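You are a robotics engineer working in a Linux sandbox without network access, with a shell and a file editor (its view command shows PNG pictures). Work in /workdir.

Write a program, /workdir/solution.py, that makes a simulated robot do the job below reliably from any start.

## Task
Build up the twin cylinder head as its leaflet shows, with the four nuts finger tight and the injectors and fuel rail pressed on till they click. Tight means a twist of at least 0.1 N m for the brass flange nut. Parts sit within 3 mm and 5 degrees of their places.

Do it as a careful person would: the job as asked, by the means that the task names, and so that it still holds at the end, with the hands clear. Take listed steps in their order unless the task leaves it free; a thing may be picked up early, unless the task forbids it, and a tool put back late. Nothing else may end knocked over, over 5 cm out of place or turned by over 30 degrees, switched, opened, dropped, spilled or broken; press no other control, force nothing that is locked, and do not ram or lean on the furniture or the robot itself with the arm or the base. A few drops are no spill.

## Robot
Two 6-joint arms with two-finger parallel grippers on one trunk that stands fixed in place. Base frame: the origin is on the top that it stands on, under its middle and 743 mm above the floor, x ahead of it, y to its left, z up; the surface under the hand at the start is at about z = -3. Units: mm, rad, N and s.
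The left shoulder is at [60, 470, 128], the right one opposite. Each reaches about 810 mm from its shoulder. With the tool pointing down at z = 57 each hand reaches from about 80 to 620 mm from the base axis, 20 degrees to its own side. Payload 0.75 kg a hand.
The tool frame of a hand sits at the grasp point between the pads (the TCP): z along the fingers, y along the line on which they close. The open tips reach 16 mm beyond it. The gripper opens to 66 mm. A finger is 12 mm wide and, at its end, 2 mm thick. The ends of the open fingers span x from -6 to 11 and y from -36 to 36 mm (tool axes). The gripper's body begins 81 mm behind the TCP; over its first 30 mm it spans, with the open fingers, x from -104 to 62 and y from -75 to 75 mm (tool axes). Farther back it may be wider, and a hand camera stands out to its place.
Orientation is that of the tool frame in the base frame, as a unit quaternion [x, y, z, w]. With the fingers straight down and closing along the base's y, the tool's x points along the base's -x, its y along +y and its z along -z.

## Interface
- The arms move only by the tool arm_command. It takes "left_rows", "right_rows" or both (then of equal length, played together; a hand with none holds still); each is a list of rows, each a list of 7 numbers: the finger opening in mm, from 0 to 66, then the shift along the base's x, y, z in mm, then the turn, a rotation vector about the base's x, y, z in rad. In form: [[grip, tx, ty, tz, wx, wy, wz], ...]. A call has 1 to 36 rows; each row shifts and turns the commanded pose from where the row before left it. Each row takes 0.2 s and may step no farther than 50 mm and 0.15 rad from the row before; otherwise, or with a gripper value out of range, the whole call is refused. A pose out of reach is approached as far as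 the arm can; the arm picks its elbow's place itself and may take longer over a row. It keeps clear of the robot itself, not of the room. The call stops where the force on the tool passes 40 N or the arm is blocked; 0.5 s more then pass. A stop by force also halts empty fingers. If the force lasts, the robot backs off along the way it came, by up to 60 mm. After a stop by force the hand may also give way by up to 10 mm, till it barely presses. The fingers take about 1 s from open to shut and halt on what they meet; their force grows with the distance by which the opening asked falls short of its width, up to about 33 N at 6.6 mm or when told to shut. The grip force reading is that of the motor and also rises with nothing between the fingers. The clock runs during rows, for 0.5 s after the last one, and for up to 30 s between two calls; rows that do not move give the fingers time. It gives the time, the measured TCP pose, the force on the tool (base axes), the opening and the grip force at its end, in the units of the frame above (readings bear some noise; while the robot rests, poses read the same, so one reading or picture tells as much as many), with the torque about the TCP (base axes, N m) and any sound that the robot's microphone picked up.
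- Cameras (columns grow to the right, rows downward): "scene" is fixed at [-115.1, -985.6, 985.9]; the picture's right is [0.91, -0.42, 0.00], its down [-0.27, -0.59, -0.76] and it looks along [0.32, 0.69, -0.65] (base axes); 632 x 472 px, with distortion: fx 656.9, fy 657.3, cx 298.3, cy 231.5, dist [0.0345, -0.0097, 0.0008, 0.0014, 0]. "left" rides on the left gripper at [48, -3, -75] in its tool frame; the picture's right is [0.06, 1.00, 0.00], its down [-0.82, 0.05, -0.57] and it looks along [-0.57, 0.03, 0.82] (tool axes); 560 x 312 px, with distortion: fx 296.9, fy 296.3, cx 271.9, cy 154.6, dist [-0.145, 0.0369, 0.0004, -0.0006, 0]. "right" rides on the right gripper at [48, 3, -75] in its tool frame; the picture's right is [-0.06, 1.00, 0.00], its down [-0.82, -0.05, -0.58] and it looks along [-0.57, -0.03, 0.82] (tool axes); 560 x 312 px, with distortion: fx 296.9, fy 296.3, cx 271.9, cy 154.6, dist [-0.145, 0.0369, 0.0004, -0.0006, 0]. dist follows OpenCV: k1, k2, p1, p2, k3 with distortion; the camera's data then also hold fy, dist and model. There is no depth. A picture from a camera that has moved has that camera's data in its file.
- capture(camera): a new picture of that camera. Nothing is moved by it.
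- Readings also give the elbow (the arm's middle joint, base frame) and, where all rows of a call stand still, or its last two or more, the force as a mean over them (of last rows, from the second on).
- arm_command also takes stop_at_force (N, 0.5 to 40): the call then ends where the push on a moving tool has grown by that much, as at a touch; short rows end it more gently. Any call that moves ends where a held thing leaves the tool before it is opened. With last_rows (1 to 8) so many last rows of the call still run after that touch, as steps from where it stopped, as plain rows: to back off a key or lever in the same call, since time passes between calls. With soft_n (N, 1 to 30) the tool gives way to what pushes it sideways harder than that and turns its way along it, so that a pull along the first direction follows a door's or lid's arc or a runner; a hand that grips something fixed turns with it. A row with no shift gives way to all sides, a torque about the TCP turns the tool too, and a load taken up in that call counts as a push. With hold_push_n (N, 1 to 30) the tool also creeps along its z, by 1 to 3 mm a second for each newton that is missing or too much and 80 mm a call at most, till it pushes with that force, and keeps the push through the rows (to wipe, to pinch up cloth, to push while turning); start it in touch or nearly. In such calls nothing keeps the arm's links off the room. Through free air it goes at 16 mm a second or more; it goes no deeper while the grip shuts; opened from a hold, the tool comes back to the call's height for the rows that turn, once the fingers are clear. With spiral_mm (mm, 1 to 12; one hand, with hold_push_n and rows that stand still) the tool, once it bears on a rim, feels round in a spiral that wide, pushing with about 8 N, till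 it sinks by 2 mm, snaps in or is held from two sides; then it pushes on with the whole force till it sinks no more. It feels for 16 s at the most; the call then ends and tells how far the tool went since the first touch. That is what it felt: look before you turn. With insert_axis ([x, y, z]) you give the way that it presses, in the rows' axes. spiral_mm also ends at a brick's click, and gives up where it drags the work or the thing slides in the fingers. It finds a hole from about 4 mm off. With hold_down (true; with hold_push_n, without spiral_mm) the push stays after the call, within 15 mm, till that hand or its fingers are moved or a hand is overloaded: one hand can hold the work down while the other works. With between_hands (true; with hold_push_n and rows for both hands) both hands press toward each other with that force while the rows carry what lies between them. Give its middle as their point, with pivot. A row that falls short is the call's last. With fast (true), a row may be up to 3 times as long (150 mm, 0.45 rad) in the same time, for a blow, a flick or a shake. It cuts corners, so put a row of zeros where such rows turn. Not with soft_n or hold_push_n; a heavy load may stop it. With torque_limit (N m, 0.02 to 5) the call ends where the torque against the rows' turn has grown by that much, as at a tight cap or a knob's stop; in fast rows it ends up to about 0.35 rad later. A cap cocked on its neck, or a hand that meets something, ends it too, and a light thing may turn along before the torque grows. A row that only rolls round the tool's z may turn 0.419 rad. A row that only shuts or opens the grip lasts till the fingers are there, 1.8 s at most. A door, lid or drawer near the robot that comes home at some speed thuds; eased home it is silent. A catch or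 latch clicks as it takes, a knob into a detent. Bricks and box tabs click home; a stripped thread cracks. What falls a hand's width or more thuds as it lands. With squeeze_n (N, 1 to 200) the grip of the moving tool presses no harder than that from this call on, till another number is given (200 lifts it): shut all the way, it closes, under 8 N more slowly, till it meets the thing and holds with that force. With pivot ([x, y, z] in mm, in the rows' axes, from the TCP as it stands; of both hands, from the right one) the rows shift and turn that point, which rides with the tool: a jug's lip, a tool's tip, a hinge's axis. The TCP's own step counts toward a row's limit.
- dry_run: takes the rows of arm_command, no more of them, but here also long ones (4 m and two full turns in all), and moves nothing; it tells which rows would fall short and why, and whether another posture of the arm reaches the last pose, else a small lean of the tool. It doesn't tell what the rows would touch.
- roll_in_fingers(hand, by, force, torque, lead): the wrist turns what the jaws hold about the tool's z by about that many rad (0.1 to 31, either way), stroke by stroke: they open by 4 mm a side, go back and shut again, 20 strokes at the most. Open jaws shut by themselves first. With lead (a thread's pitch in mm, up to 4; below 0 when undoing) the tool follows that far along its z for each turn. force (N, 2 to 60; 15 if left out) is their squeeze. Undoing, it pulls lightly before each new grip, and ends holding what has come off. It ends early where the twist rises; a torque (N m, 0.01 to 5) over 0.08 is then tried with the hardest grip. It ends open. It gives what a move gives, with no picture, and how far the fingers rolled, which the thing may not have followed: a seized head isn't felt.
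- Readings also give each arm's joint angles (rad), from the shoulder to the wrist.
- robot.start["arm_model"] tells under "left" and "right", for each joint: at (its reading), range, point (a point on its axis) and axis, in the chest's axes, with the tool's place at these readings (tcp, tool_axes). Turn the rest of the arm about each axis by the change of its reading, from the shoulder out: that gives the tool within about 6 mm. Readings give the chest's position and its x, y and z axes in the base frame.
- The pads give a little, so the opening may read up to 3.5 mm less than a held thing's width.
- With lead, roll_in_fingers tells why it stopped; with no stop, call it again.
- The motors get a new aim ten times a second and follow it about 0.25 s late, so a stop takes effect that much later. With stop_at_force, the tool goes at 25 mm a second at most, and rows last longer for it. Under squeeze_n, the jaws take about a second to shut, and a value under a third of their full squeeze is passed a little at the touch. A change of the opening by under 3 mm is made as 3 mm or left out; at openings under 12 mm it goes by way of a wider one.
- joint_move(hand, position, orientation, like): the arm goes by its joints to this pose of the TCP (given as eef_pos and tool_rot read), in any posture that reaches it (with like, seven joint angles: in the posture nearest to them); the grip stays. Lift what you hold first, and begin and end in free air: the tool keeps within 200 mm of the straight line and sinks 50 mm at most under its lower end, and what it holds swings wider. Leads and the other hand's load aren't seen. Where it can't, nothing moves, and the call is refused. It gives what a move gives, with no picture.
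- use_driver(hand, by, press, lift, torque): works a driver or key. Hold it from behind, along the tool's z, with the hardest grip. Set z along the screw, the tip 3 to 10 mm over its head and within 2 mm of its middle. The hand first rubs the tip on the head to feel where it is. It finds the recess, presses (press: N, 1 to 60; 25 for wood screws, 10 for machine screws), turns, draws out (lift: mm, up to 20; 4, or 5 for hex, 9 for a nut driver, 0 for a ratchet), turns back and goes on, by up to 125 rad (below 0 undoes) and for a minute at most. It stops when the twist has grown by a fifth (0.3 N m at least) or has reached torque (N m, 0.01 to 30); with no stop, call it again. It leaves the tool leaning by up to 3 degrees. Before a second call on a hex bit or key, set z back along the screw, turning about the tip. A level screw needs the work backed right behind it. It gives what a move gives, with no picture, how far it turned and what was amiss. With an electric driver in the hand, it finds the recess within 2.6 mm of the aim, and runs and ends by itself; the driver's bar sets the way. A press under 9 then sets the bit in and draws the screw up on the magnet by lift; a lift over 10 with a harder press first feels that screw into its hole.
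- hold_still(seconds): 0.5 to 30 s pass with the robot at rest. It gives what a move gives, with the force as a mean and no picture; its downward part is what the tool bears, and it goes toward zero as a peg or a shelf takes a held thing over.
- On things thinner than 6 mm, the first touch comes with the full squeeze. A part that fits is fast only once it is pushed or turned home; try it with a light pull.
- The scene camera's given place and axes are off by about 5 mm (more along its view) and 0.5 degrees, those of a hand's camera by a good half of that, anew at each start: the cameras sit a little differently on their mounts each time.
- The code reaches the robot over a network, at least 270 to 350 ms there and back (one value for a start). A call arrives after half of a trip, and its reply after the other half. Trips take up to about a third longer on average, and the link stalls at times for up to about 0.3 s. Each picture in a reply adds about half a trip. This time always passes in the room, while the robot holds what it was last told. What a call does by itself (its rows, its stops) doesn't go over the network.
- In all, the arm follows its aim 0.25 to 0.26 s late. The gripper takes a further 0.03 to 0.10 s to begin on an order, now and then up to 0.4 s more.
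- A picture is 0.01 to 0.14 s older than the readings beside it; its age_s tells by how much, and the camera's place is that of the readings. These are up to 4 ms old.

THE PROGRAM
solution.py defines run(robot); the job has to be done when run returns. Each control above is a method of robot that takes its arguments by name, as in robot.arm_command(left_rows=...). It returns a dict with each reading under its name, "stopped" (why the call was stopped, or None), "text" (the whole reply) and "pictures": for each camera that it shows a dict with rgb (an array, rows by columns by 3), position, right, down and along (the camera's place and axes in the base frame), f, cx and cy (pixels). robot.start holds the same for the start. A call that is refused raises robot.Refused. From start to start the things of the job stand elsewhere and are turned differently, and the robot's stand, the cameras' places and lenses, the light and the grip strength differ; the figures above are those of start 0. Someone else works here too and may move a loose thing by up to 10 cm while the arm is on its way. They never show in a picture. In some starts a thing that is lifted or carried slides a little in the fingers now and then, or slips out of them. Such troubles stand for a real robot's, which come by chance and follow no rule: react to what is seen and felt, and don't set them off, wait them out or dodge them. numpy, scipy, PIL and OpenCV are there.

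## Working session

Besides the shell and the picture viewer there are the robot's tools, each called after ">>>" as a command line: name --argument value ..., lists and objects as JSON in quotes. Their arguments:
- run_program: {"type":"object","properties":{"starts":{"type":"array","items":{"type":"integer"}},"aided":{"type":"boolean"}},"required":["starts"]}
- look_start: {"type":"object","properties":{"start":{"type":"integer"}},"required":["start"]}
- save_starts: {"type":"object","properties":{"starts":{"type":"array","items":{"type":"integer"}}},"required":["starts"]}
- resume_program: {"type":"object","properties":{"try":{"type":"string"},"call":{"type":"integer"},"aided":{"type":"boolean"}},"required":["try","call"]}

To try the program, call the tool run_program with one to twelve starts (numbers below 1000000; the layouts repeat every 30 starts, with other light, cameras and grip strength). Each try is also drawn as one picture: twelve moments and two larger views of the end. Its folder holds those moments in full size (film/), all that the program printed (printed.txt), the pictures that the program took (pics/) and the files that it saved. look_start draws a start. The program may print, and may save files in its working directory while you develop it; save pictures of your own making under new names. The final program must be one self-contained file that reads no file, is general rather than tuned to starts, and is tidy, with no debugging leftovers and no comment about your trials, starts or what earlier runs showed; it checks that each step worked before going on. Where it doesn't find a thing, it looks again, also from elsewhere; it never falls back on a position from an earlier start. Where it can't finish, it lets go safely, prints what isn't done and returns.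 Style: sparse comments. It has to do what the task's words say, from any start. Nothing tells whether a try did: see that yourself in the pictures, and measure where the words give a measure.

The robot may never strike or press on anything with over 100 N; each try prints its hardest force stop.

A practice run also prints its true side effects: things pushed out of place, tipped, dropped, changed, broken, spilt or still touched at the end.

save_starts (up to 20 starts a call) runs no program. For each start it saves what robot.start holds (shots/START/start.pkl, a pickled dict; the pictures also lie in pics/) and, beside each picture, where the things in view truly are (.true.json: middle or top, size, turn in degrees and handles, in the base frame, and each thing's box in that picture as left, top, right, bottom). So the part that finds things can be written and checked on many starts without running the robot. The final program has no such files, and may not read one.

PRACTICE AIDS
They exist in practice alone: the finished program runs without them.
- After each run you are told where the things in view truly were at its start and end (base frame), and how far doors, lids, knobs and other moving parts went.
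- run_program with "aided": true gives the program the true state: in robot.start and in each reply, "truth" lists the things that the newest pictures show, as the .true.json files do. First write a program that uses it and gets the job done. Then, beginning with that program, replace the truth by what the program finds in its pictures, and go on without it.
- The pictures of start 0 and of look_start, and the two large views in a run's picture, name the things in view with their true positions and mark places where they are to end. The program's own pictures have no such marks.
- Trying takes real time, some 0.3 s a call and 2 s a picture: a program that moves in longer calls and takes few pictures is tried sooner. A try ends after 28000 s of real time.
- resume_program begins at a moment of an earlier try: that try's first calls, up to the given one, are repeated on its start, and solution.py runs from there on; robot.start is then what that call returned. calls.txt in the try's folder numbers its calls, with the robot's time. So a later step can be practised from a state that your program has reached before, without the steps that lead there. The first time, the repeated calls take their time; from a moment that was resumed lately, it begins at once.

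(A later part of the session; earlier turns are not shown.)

```bash
cd /workdir; sed -n 1,290p src/h_job.py
```

```text
# ---------------------------------------------------------------- the job

# Heading, reach and lean of the looks over the bench; roll, lean and sway of the looks at the head.
LOOKOUTS = [(1.2, 560, .55), (0.8, 570, .6), (0.35, 570, .6), (-0.1, 560, .55), (-0.3, 400, .55), (0.25, 400, .55),
            (0.8, 400, .55), (1.33, 400, .55), (1.45, 290, .4), (0.65, 290, .4), (-0.15, 290, .4)]
HEAD_VIEWS = [(2.5, .6, 0), (1.4, .3, -.3), (1.4, .7, .3), (0, .5, 0), (0, -.1, .3), (0, .1, -.3), (-1.4, .2, .2),
              (-1.4, .7, -.2)]
NUDGES = np.vstack([np.zeros((2, 3)), ring(1.3, 4)])
NEAR = 22.0
STROKE, PITCH, FINGER_TIGHT = 5 * np.pi / 3, 1.25, 0.2
CLICK_FORCES = (10, 15, 19, 23, 26, 29, 32)


class Job:
    def __init__(self, robot):
        self.robot = robot
        self.arms = [Arm(robot, hand) for hand in SIDE]
        self.arm = self.arms[1]  # the one at work; the other is parked
        self.head = Head()
        self.kinds, self.parts, self.phantoms = [], [], []
        self.survey = self.room = None
        self.failures = []  # the moves that went wrong at the present seat
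        self.held = self.sag = None  # in the tool's frame: the part in hand, and where down was when it was taken

    # -------- getting about

    def park(self):
        self.travel(self.arm.posture(self.arm.around(0.2, 280, 330), 0, 0.2), OPEN)

    def use(self, arm):
        if arm is not self.arm:
            self.park()
            self.arm = arm

    def travel(self, goal, grip=None, part=None):
        """Swing to a pose by the shortest way that keeps clear of things."""
        arm, kin = self.arm, self.arm.kin
        q = kin.solve(goal)
        path = arm.swing([q])
        if self.room:
            load = finger_points(max(arm.gap, grip or 0))[::5]
            if part:
                load = np.vstack([load, apply(self.held, part.kind.shape.corners[::7])])
            ways = [arm.swing([kin.raised(arm.q, height, reach), kin.raised(q, height, reach), q], 0.7 if part else 1)
                    for height, reach in itertools.product((0, 130, 180, 230, 300), (600, 420))]
            poses = [np.array([kin.read_pose(q + kin.error[kin.joint_rows]) for q in way]) for way in ways]
            path = ways[np.argmin([len(way) + self.room.way_cost(way[1:-2], load) for way in poses])]
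        arm.follow(path, grip)

    # -------- finding things

    def view_head(self):
        arm, pictures = self.arm, []
        for roll, lean, sway in HEAD_VIEWS:
            for extra in np.arange(0, 0.8, 0.1):
                posture = arm.posture(self.head.at(-10)[:3, 3], roll, lean + extra, sway)
                views = [arm.view(posture, distance, 0.42) for distance in range(170, 400, 10)]
                view = next((view for view in views if view[2, 3] > 190), None)
                if view is not None and arm.kin.strain(view) < np.inf and abs(arm.kin.solve(view)[5] - roll) < 1.5:
                    self.travel(view)
                    pictures.append(arm.look())
                    if self.head.observe(pictures[-1], search=True):
                        self.head.adjust()
                    break
        return pictures

    def explore(self):
        """Look over the bench with both hands, calibrate the arms on the head and find the parts."""
        head, seen = self.head, []
        for arm, lookouts in zip(self.arms, (LOOKOUTS, LOOKOUTS[::-1])):
            self.use(arm)
            pictures = [Picture(self.robot.start["pictures"][arm.hand], arm.kin)]
            for heading, reach, lean in lookouts:
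                self.travel(arm.posture(arm.around(heading, reach, 330), 2.85, lean))
                pictures.append(arm.look())
            spots = grid(np.arange(100, 520, 15), np.arange(-500, 320, 15), [0])
            arm.kin.mat = np.median(np.vstack([sample(p.smooth, p.project(spots))[p.sees(spots)] for p in pictures]), 0)
            head.tips[arm.kin] = pictures[0], finger_tips(pictures)
            for heading, reach, roll in itertools.product((0.9, 1.2), (520, 430), (2.0, 0.0)):
                if any([head.observe(picture, search=True) for picture in pictures]):
                    break
                self.travel(arm.posture(arm.around(heading, reach, 290), roll, 0.45))
                pictures.append(arm.look())
            if head.state is None:
                raise Setback("the cylinder head wasn't found")
            head.adjust(4)
            self.travel(arm.posture(arm.around(1.0, 400, 330), 2.85, 0.3))
            pictures += self.view_head()
            self.travel(arm.posture(arm.around(1.0, 400, 330), -1, 0.3))
            seen += pictures
            head.recheck(seen)
        self.survey = Survey(head, seen)
        self.kinds = [kind(head.size) for kind in (Tappet, Camshaft, Cap, Nut, Injector, Rail)]
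        for kind in self.kinds:
            self.adopt(kind, self.survey.find(kind, kind.rests[:kind.usual_rests]), kind.enough)
        self.map_room()

    def map_room(self):
        self.room = Room(self.survey, self.parts, [arm.kin.shoulder for arm in self.arms])

    def missing(self, kind):
        return len(kind.seats) - sum(part.kind is kind for part in self.parts)

    def adopt(self, kind, found, enough):
        """Take the best finds that aren't known parts for the missing ones."""
        def belief(find):
            middle = apply(find[1], kind.shape.middle)
            taken = self.room.taken(apply(find[1], kind.shape.faces[:, :3])) if self.room else 0
            return find[0] * (1 - 0.6 * taken) * 0.75 ** sum(norm(middle - phantom) < 12 for phantom in self.phantoms)

        for find in sorted(found, key=belief, reverse=True):
            new = Part(kind, find[1])
            if self.missing(kind) and belief(find) > enough and all(norm(new.middle - p.middle) > 15 for p in self.parts):
                self.parts.append(new)

    def seek(self, kind, near):
        """Look for missing parts from where the spot is best seen, then from everywhere else."""
        spots = np.r_[near[:2], self.head.bench] + np.vstack([ring(radius, 8) for radius in (20, 60, 100)])
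        lookouts, wanted = [p for p in self.survey.pictures if p.tool[2, 3] > 250], np.ones(len(spots))
        pictures = []
        self.room.update(self.parts)
        for count, enough in (3, kind.enough), (5, kind.enough), (len(lookouts) - 8, 0.5 * kind.enough):
            batch = []
            for _ in range(count):
                batch.append(max(lookouts, key=lambda p: wanted @ p.sees(spots)))
                lookouts.remove(batch[-1])
                wanted *= 1 - 0.6 * batch[-1].sees(spots)
            for arm in sorted(self.arms, key=lambda arm: arm is not self.arm):
                for lookout in (p for p in self.survey.pictures if p in batch and p.kin is arm.kin):
                    self.use(arm)
                    self.travel(lookout.tool, OPEN)
                    pictures.append(arm.look())
            self.adopt(kind, Survey(self.head, pictures).find(kind, kind.rests[:kind.plain_rests]), enough)
            if not self.missing(kind):
                return

    def lose(self, part):
        self.parts.remove(part)
        raise Setback("it wasn't where it should be")

    def spot(self, part, reach):
        """Measure a lying part from where the hand is."""
        kind, middle = part.kind, shift(*part.middle)
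        round_ = kind.symmetry > 6 and abs(part.pose[2, 2]) > 0.9
        yaws = [0] if round_ else np.array(both(0, 3, 6) if reach > 8 else both(0, 1.5)) / kind.shape.radius
        poses = [middle @ turn(2, yaw) @ inv(middle) @ part.pose for yaw in yaws]
        pictures = [self.arm.look()]
        score, pose = locate(kind, pictures, poses, reach)
        if score < kind.enough * (0.75 if reach > 8 else 0.4):
            self.phantoms.append(part.middle)
            self.lose(part)
        part.pose = kind.polish(pictures, pose)

    # -------- picking up and putting down

    def feel(self, part):
        """See how the part sits in the fingers by now."""
        if self.arm.gap < 6:
            raise Slip("it slipped out of the fingers")
        picture = self.arm.look()
        part.pose = locate_held(part.kind.shape, picture, picture.tool @ self.held, self.sag)
        self.held = inv(picture.tool) @ part.pose

    def check_hold(self, part, grip, overlap):
        self.feel(part)
        slide = between(np.eye(4), self.held @ grip.pose)
        if slide[2] > overlap or norm(slide[:3]) > 12 or norm(slide[3:]) > 0.4:
            raise Setback("it slid too far in the fingers")

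    def grasp(self, part, tool, grip):
        arm = self.arm
        arm.set_grip(0)
        if not -4 < arm.gap - grip.width < 2.5:
            arm.set_grip(grip.width + 2 * PLAY)
            raise Setback("the fingers didn't close on it squarely")
        # The fingers bring it into line between them; along them it stays as it lay.
        held = shift(*(inv(arm.pose) @ tool)[:3, 3] * [1, 0, not grip.shallow]) @ inv(grip.pose)
        picture = arm.look()
        part.pose = part.kind.polish([picture], locate_gripped(part.kind.shape, picture, picture.tool @ held))
        self.held, self.sag = inv(picture.tool) @ part.pose, -picture.tool[2, :3]
        arm.bear(part.kind.weight)

    def pick(self, part, move):
        """Take the part up; False if it lies so much otherwise than thought that the move needs planning again."""
        arm, width = self.arm, move.grip.width
        planned = move.source @ move.grip.pose
        hand = inv(part.pose) @ planned
        self.travel(planned @ shift(z=-HOVER), width + 30)
        self.spot(part, 16)
        change = between(planned, part.pose @ hand)
        if norm(change[:3]) > 5 or norm(change[3:]) > 0.15:
            return False
        arm.glide(part.pose @ hand @ shift(z=-NEAR), grip=width + 2 * PLAY)
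        self.spot(part, 4)
        tool = part.pose @ hand
        arm.settle(tool @ shift(z=-NEAR), 1.5, 3)
        ready = tool @ shift(z=-3 * move.grip.shallow)
        for short in 1.5, 0, -1:
            arm.glide(ready @ shift(z=-short), 8, free=False)
            if norm(between(arm.pose, ready)[:3]) < 5:
                break
        else:
            raise Setback("the fingers didn't get round it")
        arm.settle(ready, 0.8, 1 + move.grip.shallow)
        if move.grip.shallow:
            arm.glide(tool @ shift(z=2), 2, free=False)
        self.grasp(part, tool, move.grip)
        lifted = shift(z=30) @ arm.pose
        for _ in range(4):
            arm.glide(lifted, 8)
            if arm.pose[2, 3] > lifted[2, 3] - 8:
                return True
        raise Setback("it couldn't be lifted")

    def bring(self, part, move, target, rise):
        """Carry the part to over a target and see that it still sits well in the fingers."""
        part.clicks = sum(arm.clicks for arm in self.arms)
        if part.kind.weight:
            self.check_hold(part, move.grip, 2.5 if move.grip.shallow else 12)
        self.travel(shift(z=rise + 25) @ target @ inv(self.held), part=part)
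        self.check_hold(part, move.grip, 12)

    def sink(self, part, target, rise):
        """Work the part down from rise over a target, a little at a time; False where it stays caught."""
        def offset():
            return apply(arm.pose @ self.held - target, part.kind.shape.middle)

        arm, height, stalls, caught = self.arm, rise + 1, 0, False
        while stalls < 2:
            base = target @ inv(self.held) if height > rise - 4 else shift(z=-height) @ arm.pose
            wanted = max(height - (4 if caught else 7), -1 - 2 * stalls)
            arm.glide(shift(z=wanted) @ base, 3, free=False)
            caught = offset()[2] > max(wanted + 2.5, 3)
            if caught:
                arm.stir(5 + 2 * stalls, 2.5 + stalls)
            if offset()[2] < 3:
                self.feel(part)
            last, height = height, offset()[2]
            if norm(offset()[:2]) > 5:
                return False
            if height < 3:
                return True
            stalls += height > last - 1.5
        if isinstance(part.kind, Rail):
            # Its cups bind on the injectors unless it is free to find its own way.
            arm.set_grip(arm.gap + 5)
            arm.glide(target @ inv(self.held), 3, free=False)
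            if offset()[2] < 4.5:
                return True
            arm.set_grip(0)
        return False

    def lower(self, part, move):
        """Set the part into its place on the head; where it catches, try again a little beside."""
        arm, rise = self.arm, part.kind.entry - part.kind.release
        self.bring(part, move, move.target, rise)
        for nudge in [NUDGES[0], *np.roll(NUDGES[1:], -len(self.failures), 0)][:part.kind.tries]:
            goal = shift(*nudge) @ move.target @ inv(self.held)
            arm.glide(shift(z=rise + 5) @ goal, 10)
            arm.settle(shift(z=rise + 4) @ goal, 0.5, 2)
            if self.sink(part, shift(*nudge) @ move.target, rise):
                part.pose = move.target
                return
            arm.glide(shift(z=rise + 6) @ goal, 6, free=False)
            self.feel(part)
        raise Setback("it wouldn't go into its place")

    def let_go(self, play):
        arm = self.arm
        self.held = None
        if arm.payload:
            arm.bear(0)
            arm.relax()
        arm.set_grip(arm.gap + 2 * play + 1.5)
        arm.glide(arm.pose @ shift(z=-NEAR), 8)
        arm.glide(arm.pose @ shift(z=NEAR - HOVER), grip=arm.grip + 16)

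    def put_down(self, part, target):
        self.arm.glide(shift(z=4) @ target @ inv(self.held), 10)
        self.arm.glide(target @ inv(self.held), 2, free=False)
        part.pose = target
        self.let_go(part.kind.play)

    def hover(self, tools, grip):
        """Go to over whichever of these tool poses an arm reaches best, and return that one."""
        tools = np.array(tools)
        costs = np.array([arm.kin.strain(tools) + (arm is not self.arm) for arm in self.arms])
        a, t = np.unravel_index(costs.argmin(), costs.shape)
        self.use(self.arms[a])
        self.travel(tools[t] @ shift(z=-40), grip)
```

```bash
cd /workdir; sed -n 290,560p src/h_job.py
```

```text
        self.travel(tools[t] @ shift(z=-40), grip)
        return tools[t]

    def look_round(self, part):
        """Pictures of a part from where the hand is, and from well aside of that."""
        arm, first = self.arm, self.arm.look()
        top = np.r_[part.middle[:2], apply(part.pose, part.kind.shape.corners)[:, 2].max()]
        views = np.array([arm.posture(top, roll, lean) @ shift(z=-HOVER)
                          for roll in both(0, 0.9, 1.8, 2.7) for lean in (0, 0.25, 0.5)])
        sights = unit(scatter(views, arm.kin.mount[None, :3, 3])[:, 0] - top)
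        costs = 10 * sights @ unit(first.eye - top) + self.room.crowding(views, BODY, self.room.body_limits)
        self.travel(views[np.argmin(costs + arm.kin.strain(views))])
        return [first, arm.look()]

    def inspect(self, part, seat, leniency=1):
        """See that a part which was let go over its seat sits in it."""
        kind, middle = part.kind, shift(*part.kind.shape.middle)
        twin = min(seat @ kind.twins, key=lambda twin: norm(between(twin, part.pose)[3:]))
        score, part.pose = locate_seated(kind, self.look_round(part), twin)
        miss, part.seat = between(twin @ middle, part.pose @ middle), None
        if score < 0.6 * kind.enough:
            self.lose(part)
        if norm(miss[:3]) > 4.5 or norm(miss[3:5 if kind.symmetry > 2 else 6]) > kind.askew * leniency:
            raise Setback("it doesn't sit right")
        part.seat = seat

    # -------- clicking home

    def clicked(self, part):
        return sum(arm.clicks for arm in self.arms) > part.clicks

    def press_till_click(self, part):
        for force in CLICK_FORCES:
            if self.clicked(part) or self.arm.press(-force * EZ):
                break
        self.arm.relax()

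    def fingertips_on(self, kind, seat):
        """Poses of the shut hand on the top of a seated part."""
        top = seat @ shift(z=kind.shape.corners[:, 2].max() + kind.release)
        return [top @ turn(2, yaw) @ DOWN @ shift(-TIP_X, 0, -TIP_Z) for yaw in both(QUARTER)]

    def click_home(self, part):
        if not self.clicked(part):
            tool = self.hover(self.fingertips_on(part.kind, part.seat), 0)
            arm = self.arm
            arm.glide(shift(z=7) @ tool)
            arm.settle(shift(z=6) @ tool, 1, 2)
            arm.glide(shift(z=-3) @ tool, 3, free=False)
            self.press_till_click(part)
            arm.glide(arm.pose @ shift(z=-NEAR), 8, free=False)
            arm.glide(arm.pose @ shift(z=NEAR - HOVER), grip=45)
            self.inspect(part, part.seat)
        if not self.clicked(part):
            raise Setback("it didn't click")

    # -------- nuts

    def over_stud(self, seat, arm):
        """Poses of a nut on the tip of its stud with the wrist wound back, upright or leaned a little for reach."""
        point = seat[:3, 3] + self.head.size * Nut.entry * EZ
        return [arm.posture(point, -arm.kin.side * STROKE / 2, lean) @ DOWN for lean in (0, 0.025, 0.05, 0.075)]

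    def stud_top(self, kind, seat):
        tops = np.array(self.over_stud(seat, self.arm))
        return tops[np.argmin(self.arm.kin.strain(shift(z=6) @ tops @ kind.grips[0].pose) + np.arange(len(tops)))]

    def start_nut(self, part, move, seat):
        """Set the nut on its stud and turn it till a light pull shows that the thread has taken."""
        arm, top = self.arm, self.stud_top(part.kind, seat)
        self.bring(part, move, top, 0)
        for nudge in NUDGES:
            goal = top @ DOWN
            goal[:3, 3] += nudge - goal[:3, :3] @ self.held[:3, 3]
            arm.glide(shift(z=5) @ goal, 10)
            arm.settle(shift(z=4) @ goal, 0.5, 2)
            arm.glide(shift(z=-2) @ goal, 2, free=False)
            if not arm.twist(STROKE, 1.0, torque_limit=FINGER_TIGHT):
                low = arm.pose[2, 3]
                for _ in range(2):
                    arm.press(5 * EZ)
                if arm.pose[2, 3] < low + 2:
                    arm.relax()
                    part.seat, self.held = seat, None
                    return
                arm.glide(shift(z=8) @ arm.pose)
            arm.twist(arm.kin.side * (arm.kin.solve(goal)[5] - arm.aim[5]))
            self.feel(part)
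        raise Setback("the thread didn't take")

    def sight_nut(self, part):
        """See how far down its stud the nut is, and how it is turned."""
        kind = part.kind
        poses = [part.seat @ shift(z=z) @ turn(2, yaw)
                 for z in np.arange(0, kind.entry + 1, 2) for yaw in np.arange(6) * np.pi / 18]
        score, part.pose = locate(kind, [self.arm.look()], poses, 1.5, (0.6, 0.6, 1.5, 0.01, 0.01, 0.1))
        if score < kind.enough:
            self.lose(part)

    def run_down(self, part):
        """Turn a started nut, stroke by stroke, till it is finger tight twice over."""
        arm, grip, top, tight = self.arm, part.kind.grips[0], self.stud_top(part.kind, part.seat), 0
        for _ in range(16):
            arm.set_grip(grip.width + 2 * PLAY)
            if tight:
                arm.glide(shift(z=14) @ arm.pose)
            arm.twist(-STROKE / 2 - arm.kin.side * arm.q[5])
            self.sight_nut(part)
            yaw = (between(top, part.pose)[5] + 0.8) % (np.pi / 3) - 0.8
            # Spinning needs the nut on the wrist's axis; tightening needs it in the middle of the pads.
            tool = top @ turn(2, yaw)
            tool[:3, 3] = part.pose[:3, 3]
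            tool = tool @ grip.pose @ shift(-TIP_X * tight)
            if arm.pose[2, 3] > tool[2, 3] + 8:
                arm.glide(shift(z=11) @ tool)
                arm.glide(shift(z=1) @ tool, 6, free=False)
            arm.settle(tool, 0.8, 1.0)
            arm.set_grip(0)
            try:
                angle = 1.5 if tight else STROKE / 2 - arm.kin.side * arm.q[5]
                feed = PITCH * self.head.size * angle / (2 * np.pi)
                tight = tight + 1 if arm.twist(angle, feed, 0.1 if tight else 0.41, torque_limit=FINGER_TIGHT) else 0
            except Slip:
                tight = 1
            if tight == 2 and part.pose[2, 3] < part.seat[2, 3] + 3:
                return self.let_go(part.kind.play)
            tight = min(tight, 1)
        if part.pose[2, 3] > top[2, 3] - 2:
            part.seat = None
        raise Setback("it didn't come tight")

    # -------- step by step

    def choose(self, kind, seat):
        """The loose part that is best brought to a seat, and its next move."""
        goals, perches = [shift(z=kind.release) @ seat], []
        if isinstance(kind, Nut):
            goals = [top for arm in self.arms for top in self.over_stud(seat, arm)]
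        if isinstance(kind, Injector):
            perches = [goals[0] @ turn(2, yaw) for yaw in np.arange(1, 24) * np.pi / 12]
        options = []
        for part in self.parts:
            if part.kind is kind and part.seat is None:
                self.room.update([other for other in self.parts if other is not part])
                move = self.room.plan(self.arms, part, goals, perches, self.failures)
                at_seat = norm(part.middle - apply(seat, kind.shape.middle)) < 30
                options.append((move.cost + (move.arm is not self.arm) - 1000 * at_seat, len(options), part, move))
        if not options or min(options)[0] == np.inf:
            raise Setback("it is out of reach" if options else "it wasn't found")
        return min(options)[2:]

    def carry(self, part, move, seat):
        """Make one move with a part: to its seat, or to where it can be gripped anew."""
        self.room.update(self.parts)
        self.use(move.arm)
        if not self.pick(part, move):
            return
        self.room.update([other for other in self.parts if other is not part])
        if norm(move.target[:2, 3] - seat[:2, 3]) > 1:
            self.bring(part, move, move.target, 0)
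            self.put_down(part, move.target)
        elif isinstance(part.kind, Nut):
            self.start_nut(part, move, seat)
        else:
            self.lower(part, move)
            if isinstance(part.kind, Injector) and move.seats:
                self.press_till_click(part)
            for _ in range(3 * isinstance(part.kind, Camshaft)):
                self.arm.press(-8 * EZ)  # let go on a bearing's flank, it would roll
            self.let_go(part.kind.play)
            if move.seats:
                self.inspect(part, seat, 1 + len(self.failures) // 3)

    def fasten(self, part):
        self.room.update(self.parts)
        if isinstance(part.kind, Nut):
            self.run_down(part)
        if isinstance(part.kind, (Injector, Rail)):
            self.click_home(part)
        part.done = True

    def recover(self, part, move, seat, slipped):
        """Put back what is still in hand, get clear, and see whether what fell has gone into its seat."""
        arm = self.arm
        arm.relax()
        if self.held is None:
            return self.let_go(part.kind.play)
        if not slipped:
            arm.glide(shift(z=25) @ arm.pose, 8, free=False)
            self.travel(shift(z=30) @ move.source @ inv(self.held), part=part)
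            return self.put_down(part, move.source)
        part.pose = arm.pose @ self.held
        self.let_go(part.kind.play)
        if norm(part.pose[:2, 3] - seat[:2, 3]) < 15:
            self.hover(self.fingertips_on(part.kind, seat), 45)
            part.seat = seat
            if not isinstance(part.kind, Nut):
                self.inspect(part, seat)
        elif norm(part.pose[:3, 3] - move.source[:3, 3]) < 50:
            part.pose = move.source
        else:
            self.parts.remove(part)

    def install(self, kind, seat):
        """Fill one seat, starting over after a setback."""
        near, troubles, self.failures = seat[:3, 3], ["it kept moving"], []
        for _ in range(30):
            part, move = next((part for part in self.parts if np.array_equal(part.seat, seat)), None), None
            try:
                if not part:
                    if self.missing(kind):
                        self.seek(kind, near)
                    part, move = self.choose(kind, seat)
                    self.carry(part, move, seat)
                if part.seat is not None:
                    return self.fasten(part)
            except Setback as setback:
                near, slipped = self.arm.pose[:3, 3], isinstance(setback, Slip)
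                troubles.append(setback)
                if move and not slipped:
                    self.failures.append(move)
                for _ in range(3 if part else 0):
                    try:
                        self.recover(part, move, seat, slipped)
                    except Setback as further:
                        slipped = isinstance(further, Slip)
                    if self.held is None:
                        break
                if len(troubles) > 8 or self.held is not None:
                    break
        raise Setback(f"{kind.name}: {troubles[-1]}")

    def build(self):
        self.explore()
        for kind in self.kinds:
            # The seats farthest from where the parts lie come first, so that no hand reaches over a fitted one.
            side = sum(part.middle[1] for part in self.parts if part.kind is kind)
            for seat in sorted(kind.seats, key=lambda seat: side * seat[1, 3]):
                self.install(kind, self.head.pose @ seat)

    def retire(self):
        """Set down whatever is still in hand, and get out of the way."""
        arm, height = self.arm, np.inf
        if self.held is not None:
            arm.relax()
            while arm.pose[2, 3] < height - 4:
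                height = arm.pose[2, 3]
                arm.glide(shift(z=-10) @ arm.pose, 3, free=False)
            self.let_go(PLAY)
        self.park()

    def undone(self):
        counts = [(kind, sum(part.kind is kind and part.done for part in self.parts)) for kind in self.kinds]
        return [f"{len(kind.seats) - done} x {kind.name}" for kind, done in counts if done < len(kind.seats)]


def run(robot):
    job = Job(robot)
    try:
        job.build()
        print("The cylinder head is built up.")
    except (Setback, robot.Refused) as trouble:
        print(f"Stopped ({trouble}). Not fitted: {', '.join(job.undone()) or 'all parts'}.")
    with contextlib.suppress(Setback, robot.Refused):
        job.retire()
```

```bash
cd /workdir; cat src/e_parts.py
```

```text
# ---------------------------------------------------------------- the parts

Grip = collections.namedtuple("Grip", "pose width cost seats shallow")
QUARTER = np.pi / 2
CAM_HEIGHT, STUD_TOP, STUD_X, PEDESTAL_Y = 28.7, 55.0, 23.1, 94.0
PORT_X, PORT_Y, PORT_Z = MARKS[-1]
BORES = (-58.9, -21.0, 21.0, 58.9)


def rod(radius, start, end, sides=24):
    return apply(turn(1, QUARTER), lathe((radius, start), (radius, end), sides=sides))


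def both(*values):
    return sorted({sign * value for value in values for sign in (1, -1)})


def block(x, y, z, chamfer):
    """Corners of a box with these half sizes and all its edges chamfered."""
    return np.vstack([grid(*[both(half) for half in np.array([x, y, z]) - chamfer * (1 - way)]) for way in np.eye(3)])


def head_shape(size):
    solids = [grid(both(49.4), both(111), [-67, 0]), grid([-95.4, -49], both(69), [-67, PORT_Z]),
              grid([-103, 69], both(133), [-DECK_HEIGHT, -67])]
    for y in both(PEDESTAL_Y):
        solids.append(grid(both(31), [y - 8.3, y + 8.3], [0, CAM_HEIGHT]))
        solids += [lathe((4, CAM_HEIGHT), (4, STUD_TOP), sides=8) + [x, y, 0] for x in both(STUD_X)]
    return Shape(size, [(solid, STEEL) for solid in solids], spacing=8)


def cradle_shape(size):
    vees = [grid([x - 6, x + 6], both(24), [0, 44]) for x in both(PEDESTAL_Y)]
    return Shape(size, [(solid, STEEL) for solid in [grid(both(117), both(31), [0, 3])] + vees], spacing=8)


class Kind:
    """What a sort of part looks like, how it may lie, how it is held and where it goes."""
    name, tone, symmetry, long_axis = "", STEEL, 1, 0
    enough = 0.3  # likeness from which a fit is believed
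    surround = 8.0  # width of the band round it that lacks its tone
    usual_rests, plain_rests, bench_rests = 1, 3, 3  # how many of its rests are common, told apart from afar, and used
    lying = (4, 4, 1, 0.007, 0.007, 0.1)  # how far a guess of its pose may be off: along, across, up, and about these
    entry = release = 0.0  # heights over its seat at which it meets the head, and is let go
    weight = 0.0
    play = 3.0  # how far each finger opens to let it go
    tries = 4  # at setting it in, before it is put down and gripped anew
    askew = 0.12  # turn from its seat, as measured, at which it is set in anew

    def __init__(self, size):
        self.size = size
        self.entry, self.release, self.weight = size * self.entry, size * self.release, size ** 3 * self.weight
        self.twins = np.array([turn(2, 2 * np.pi * i / self.symmetry) for i in range(self.symmetry)])
        self.shape, self.seats, self.rests, self.grips = None, [], [], []

    def freedom(self, pose, spread=None):
        way = pose[:3, self.long_axis]
        return leeway(spread or self.lying, turn(2, np.arctan2(way[1], way[0]))[:3, :3])

    def polish(self, pictures, pose):
        """Improve a fitted pose by what is peculiar to the sort."""
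        return pose

    def add_rest(self, turned, gap=0.0):
        middle, low = apply(turned, self.shape.middle), apply(turned, self.shape.corners)[:, 2].min()
        self.rests.append(shift(-middle[0], -middle[1], gap * self.size - low) @ turned)

    def add_seat(self, x, y, z, yaw=0.0):
        self.seats.append(shift(*(self.size * np.array([x, y, z]))) @ turn(2, yaw))

    def add_grips(self, point, width, depth, leans, yaw=0.0, sway=0.0, cost=0.0, seats=False, offset=TIP_X):
        """Grips with the fingertips reaching depth beyond a point, leaned about the line on which they close."""
        base = shift(*(self.size * np.array(point))) @ turn(2, yaw) @ turn(0, sway)
        for lean, flip in itertools.product(leans, (0, np.pi)):
            pose = base @ turn(1, lean) @ DOWN @ turn(2, flip) @ shift(-offset, 0, depth - TIP_Z)
            self.grips.append(Grip(pose, width * self.size, cost, seats, depth < 0))


class Tappet(Kind):
    name, symmetry, enough, entry, release = "tappet", 24, 0.4, 16.0, 5.5
    plain_rests, tries, lying = 2, 2, (4, 4, 1, 0.007, 0.007, 0.02)

    def __init__(self, size):
        super().__init__(size)
        self.shape = Shape(size, [(lathe((15.85, 0), (15.85, 25.5)), STEEL)], [(shift(z=26), 12.7)], 2.5)
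        for tilt in 0, QUARTER, np.pi:
            self.add_rest(turn(1, tilt))
        for y in BORES:
            self.add_seat(0, y, -16)
        self.add_grips((0, 0, 18), 31.7, 5, (0, 0.2, 0.4, 0.6), seats=True)
        self.add_grips((0, 0, 14), 31.7, 5, QUARTER * np.array([0.5, 1, 1.5, 2]))


class Camshaft(Kind):
    name, surround, entry, release = "camshaft", 0.0, 16.0, -1.0
    usual_rests, bench_rests, weight, play, askew = 2, 1, 5.0, 8.0, 0.07
    lying = (4, 4, 3, 0.2, 0.03, 0.05)

    def __init__(self, size):
        super().__init__(size)
        solids = [(rod(10.45, -125, 116.3), DARK), (rod(31.5, -140.2, -124.6), DARK),
                  (rod(15.8, -108.7, -104.4), STEEL), (rod(12.5, -104.4, -84.2), STEEL),
                  (rod(15.8, -84.2, -80.2), STEEL), (rod(12.5, 85, 108.1), STEEL)]
        for x, nose in zip(BORES, (-0.89, 0.89, -1.51, 1.51)):
            lobe = np.vstack([rod(15.75, x - 6.85, x + 6.85), rod(6.45, x - 6.85, x + 6.85) + 17 * EZ])
            solids.append((apply(turn(0, nose), lobe), STEEL))
        self.shape = Shape(size, solids, spacing=4)
        self.add_rest(turn(1, 0.078))
        self.add_rest(np.eye(4), 8)
        self.add_seat(0, 0, CAM_HEIGHT, -QUARTER)
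        # Pinched across two lobes, with the fingertips on the shaft, it hangs in balance; by one lobe, it may droop.
        self.add_grips((-40, 0, 0), 51.6, -10.45 * size, both(0, 0.15, 0.3, 0.45, 0.6, 0.75), QUARTER, seats=True)
        for (x, side), sway in itertools.product(zip(BORES, (-1, 1)), (0.38, 0.62)):
            self.add_grips((x, 0, 0), 32, 8, both(0, 0.25, 0.5), sway=side * sway, cost=10 * size ** 8, seats=True)

    def polish(self, pictures, pose):
        def on_nose(points):
            return abs(norm(points[:, 1:]) / self.size - 21) < 4.5

        rolls = np.linspace(-0.4, 0.4, 41)
        merits = sum(np.array([crispness(self.shape, picture, pose @ turn(0, roll), on_nose) for roll in rolls])
                     for picture in pictures)
        return pose @ turn(0, np.average(rolls, weights=np.exp(60 * merits - 12 * rolls ** 2)))


class Cap(Kind):
    name, symmetry, enough, entry, release = "cap", 2, 0.45, STUD_TOP - CAM_HEIGHT, 10.0

    def __init__(self, size):
        super().__init__(size)
        end = lathe((8.95, 0), (8.95, 18.7))
        self.shape = Shape(size, [(np.vstack([end + 23 * EX, end - 23 * EX]), STEEL)],
                           [(shift(x, 0, 18.7), 4.55) for x in both(STUD_X)], 2.5)
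        for tilt in 0, QUARTER, np.pi:
            self.add_rest(turn(0, tilt))
        for y in both(PEDESTAL_Y):
            self.add_seat(0, y, CAM_HEIGHT)
        for sway in both(0, 0.15, 0.3):
            self.add_grips((0, 0, 14), 17.9, 6, (0, 0.2, 0.4), sway=sway, cost=12 * abs(sway), seats=abs(sway) < 0.2)
            self.add_grips((0, 0, 14), 17.9, 6, (0.6, 0.8), sway=sway, cost=4 * abs(sway))


class Nut(Kind):
    name, tone, symmetry, enough, entry, release = "nut", BRASS, 6, 0.24, 7.6, 7.6

    def __init__(self, size):
        super().__init__(size)
        solids = [(lathe((8.45, 0), (8.45, 1.2)), BRASS), (lathe((7.3, 1.2), (7.3, 12.7), sides=6), BRASS)]
        self.shape = Shape(size, solids, [(shift(z=12.7), 4.45), (DOWN, 4.45)], 1.2)
        for tilt in 0, 1.77, np.pi:
            self.add_rest(turn(0, tilt))
        for y, x in itertools.product(both(PEDESTAL_Y), both(STUD_X)):
            self.add_seat(x, y, CAM_HEIGHT + 18.7)
        self.add_grips((0, 0, 9), 12.7, 4.5, [0], seats=True, offset=0)
        self.add_grips((0, 0, 9), 12.7, 3, (0.3, 0.55, 0.785))


class Injector(Kind):
    name, tone, long_axis, enough, entry, release = "injector", GREEN, 2, 0.22, 16.0, 2.0
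    usual_rests, lying = 2, (4, 4, 1.5, 0.015, 0.015, 0.1)

    def __init__(self, size):
        super().__init__(size)
        seals = [(lathe((6.75, z - 0.9), (6.75, z + 0.9)), DARK) for z in (7, 60.9)]
        self.shape = Shape(size, [(lathe((9.7, 15.8), (10.6, 17.2), (10.6, 44.3), (8.05, 52)), GREEN),
                                  (lathe((5.15, 0), (6.6, 2), (6.6, 64.3), (5.15, 66.3)), STEEL),
                                  (grid([5, 19], both(5.45), [35.9, 47.7]), DARK)] + seals, spacing=2.5)
        for roll in both(QUARTER):
            self.add_rest(turn(1, QUARTER) @ turn(2, roll))
        for y in both(PORT_Y):
            self.add_seat(PORT_X, y, PORT_Z - 16, np.pi)
        self.add_grips((4.2, 0, 41.5), 29.6, 6, both(0, 0.25), QUARTER, seats=True)
        for skew in both(0, 0.15, 0.3):
            self.add_grips((4.2, 0, 41.5), 29.6, 6, both(0.8, 0.95, 1.15, 1.35, QUARTER, 1.9, 2.2), QUARTER + skew,
                           cost=3 * abs(skew))
            self.add_grips((0, 0, 23), 21.2, 5.5, both(1.35, QUARTER, 1.9, 2.2), QUARTER + skew, cost=1)
            self.add_grips((0, 0, 58), 13.2, 5, both(0.95, 1.25, QUARTER), QUARTER + skew, cost=5)


class Rail(Kind):
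    name, tone, symmetry, entry, release = "fuel rail", RED, 2, 12.0, 2.0

    def __init__(self, size):
        super().__init__(size)
        cups = [(lathe((11, -19.8), (11, -7)) + x * EX, RED) for x in both(PORT_Y)]
        self.shape = Shape(size, [(block(61.8, 9, 8.1, 2.6), RED), (rod(6.5, -70.2, 70.2, 6), BRASS)] + cups,
                           [(shift(x, 0, -19.8) @ DOWN, 7.3) for x in both(PORT_Y)], 3.5)
        for tilt in 1.69, 0, np.pi:
            self.add_rest(turn(0, tilt))
        self.add_seat(PORT_X, 0, 22.5, QUARTER)
        for sway in both(0, 0.12, 0.24, 0.36):
            cost = 8 * abs(sway)
            self.add_grips((0, 0, 0), 16, 4.5, both(0, 0.25, 0.5, 0.7), sway=sway - QUARTER, cost=cost, seats=not sway)
            self.add_grips((0, 0, 0), 18, 5, (0, 0.3, 0.6), sway=sway, cost=cost, seats=not sway)
```

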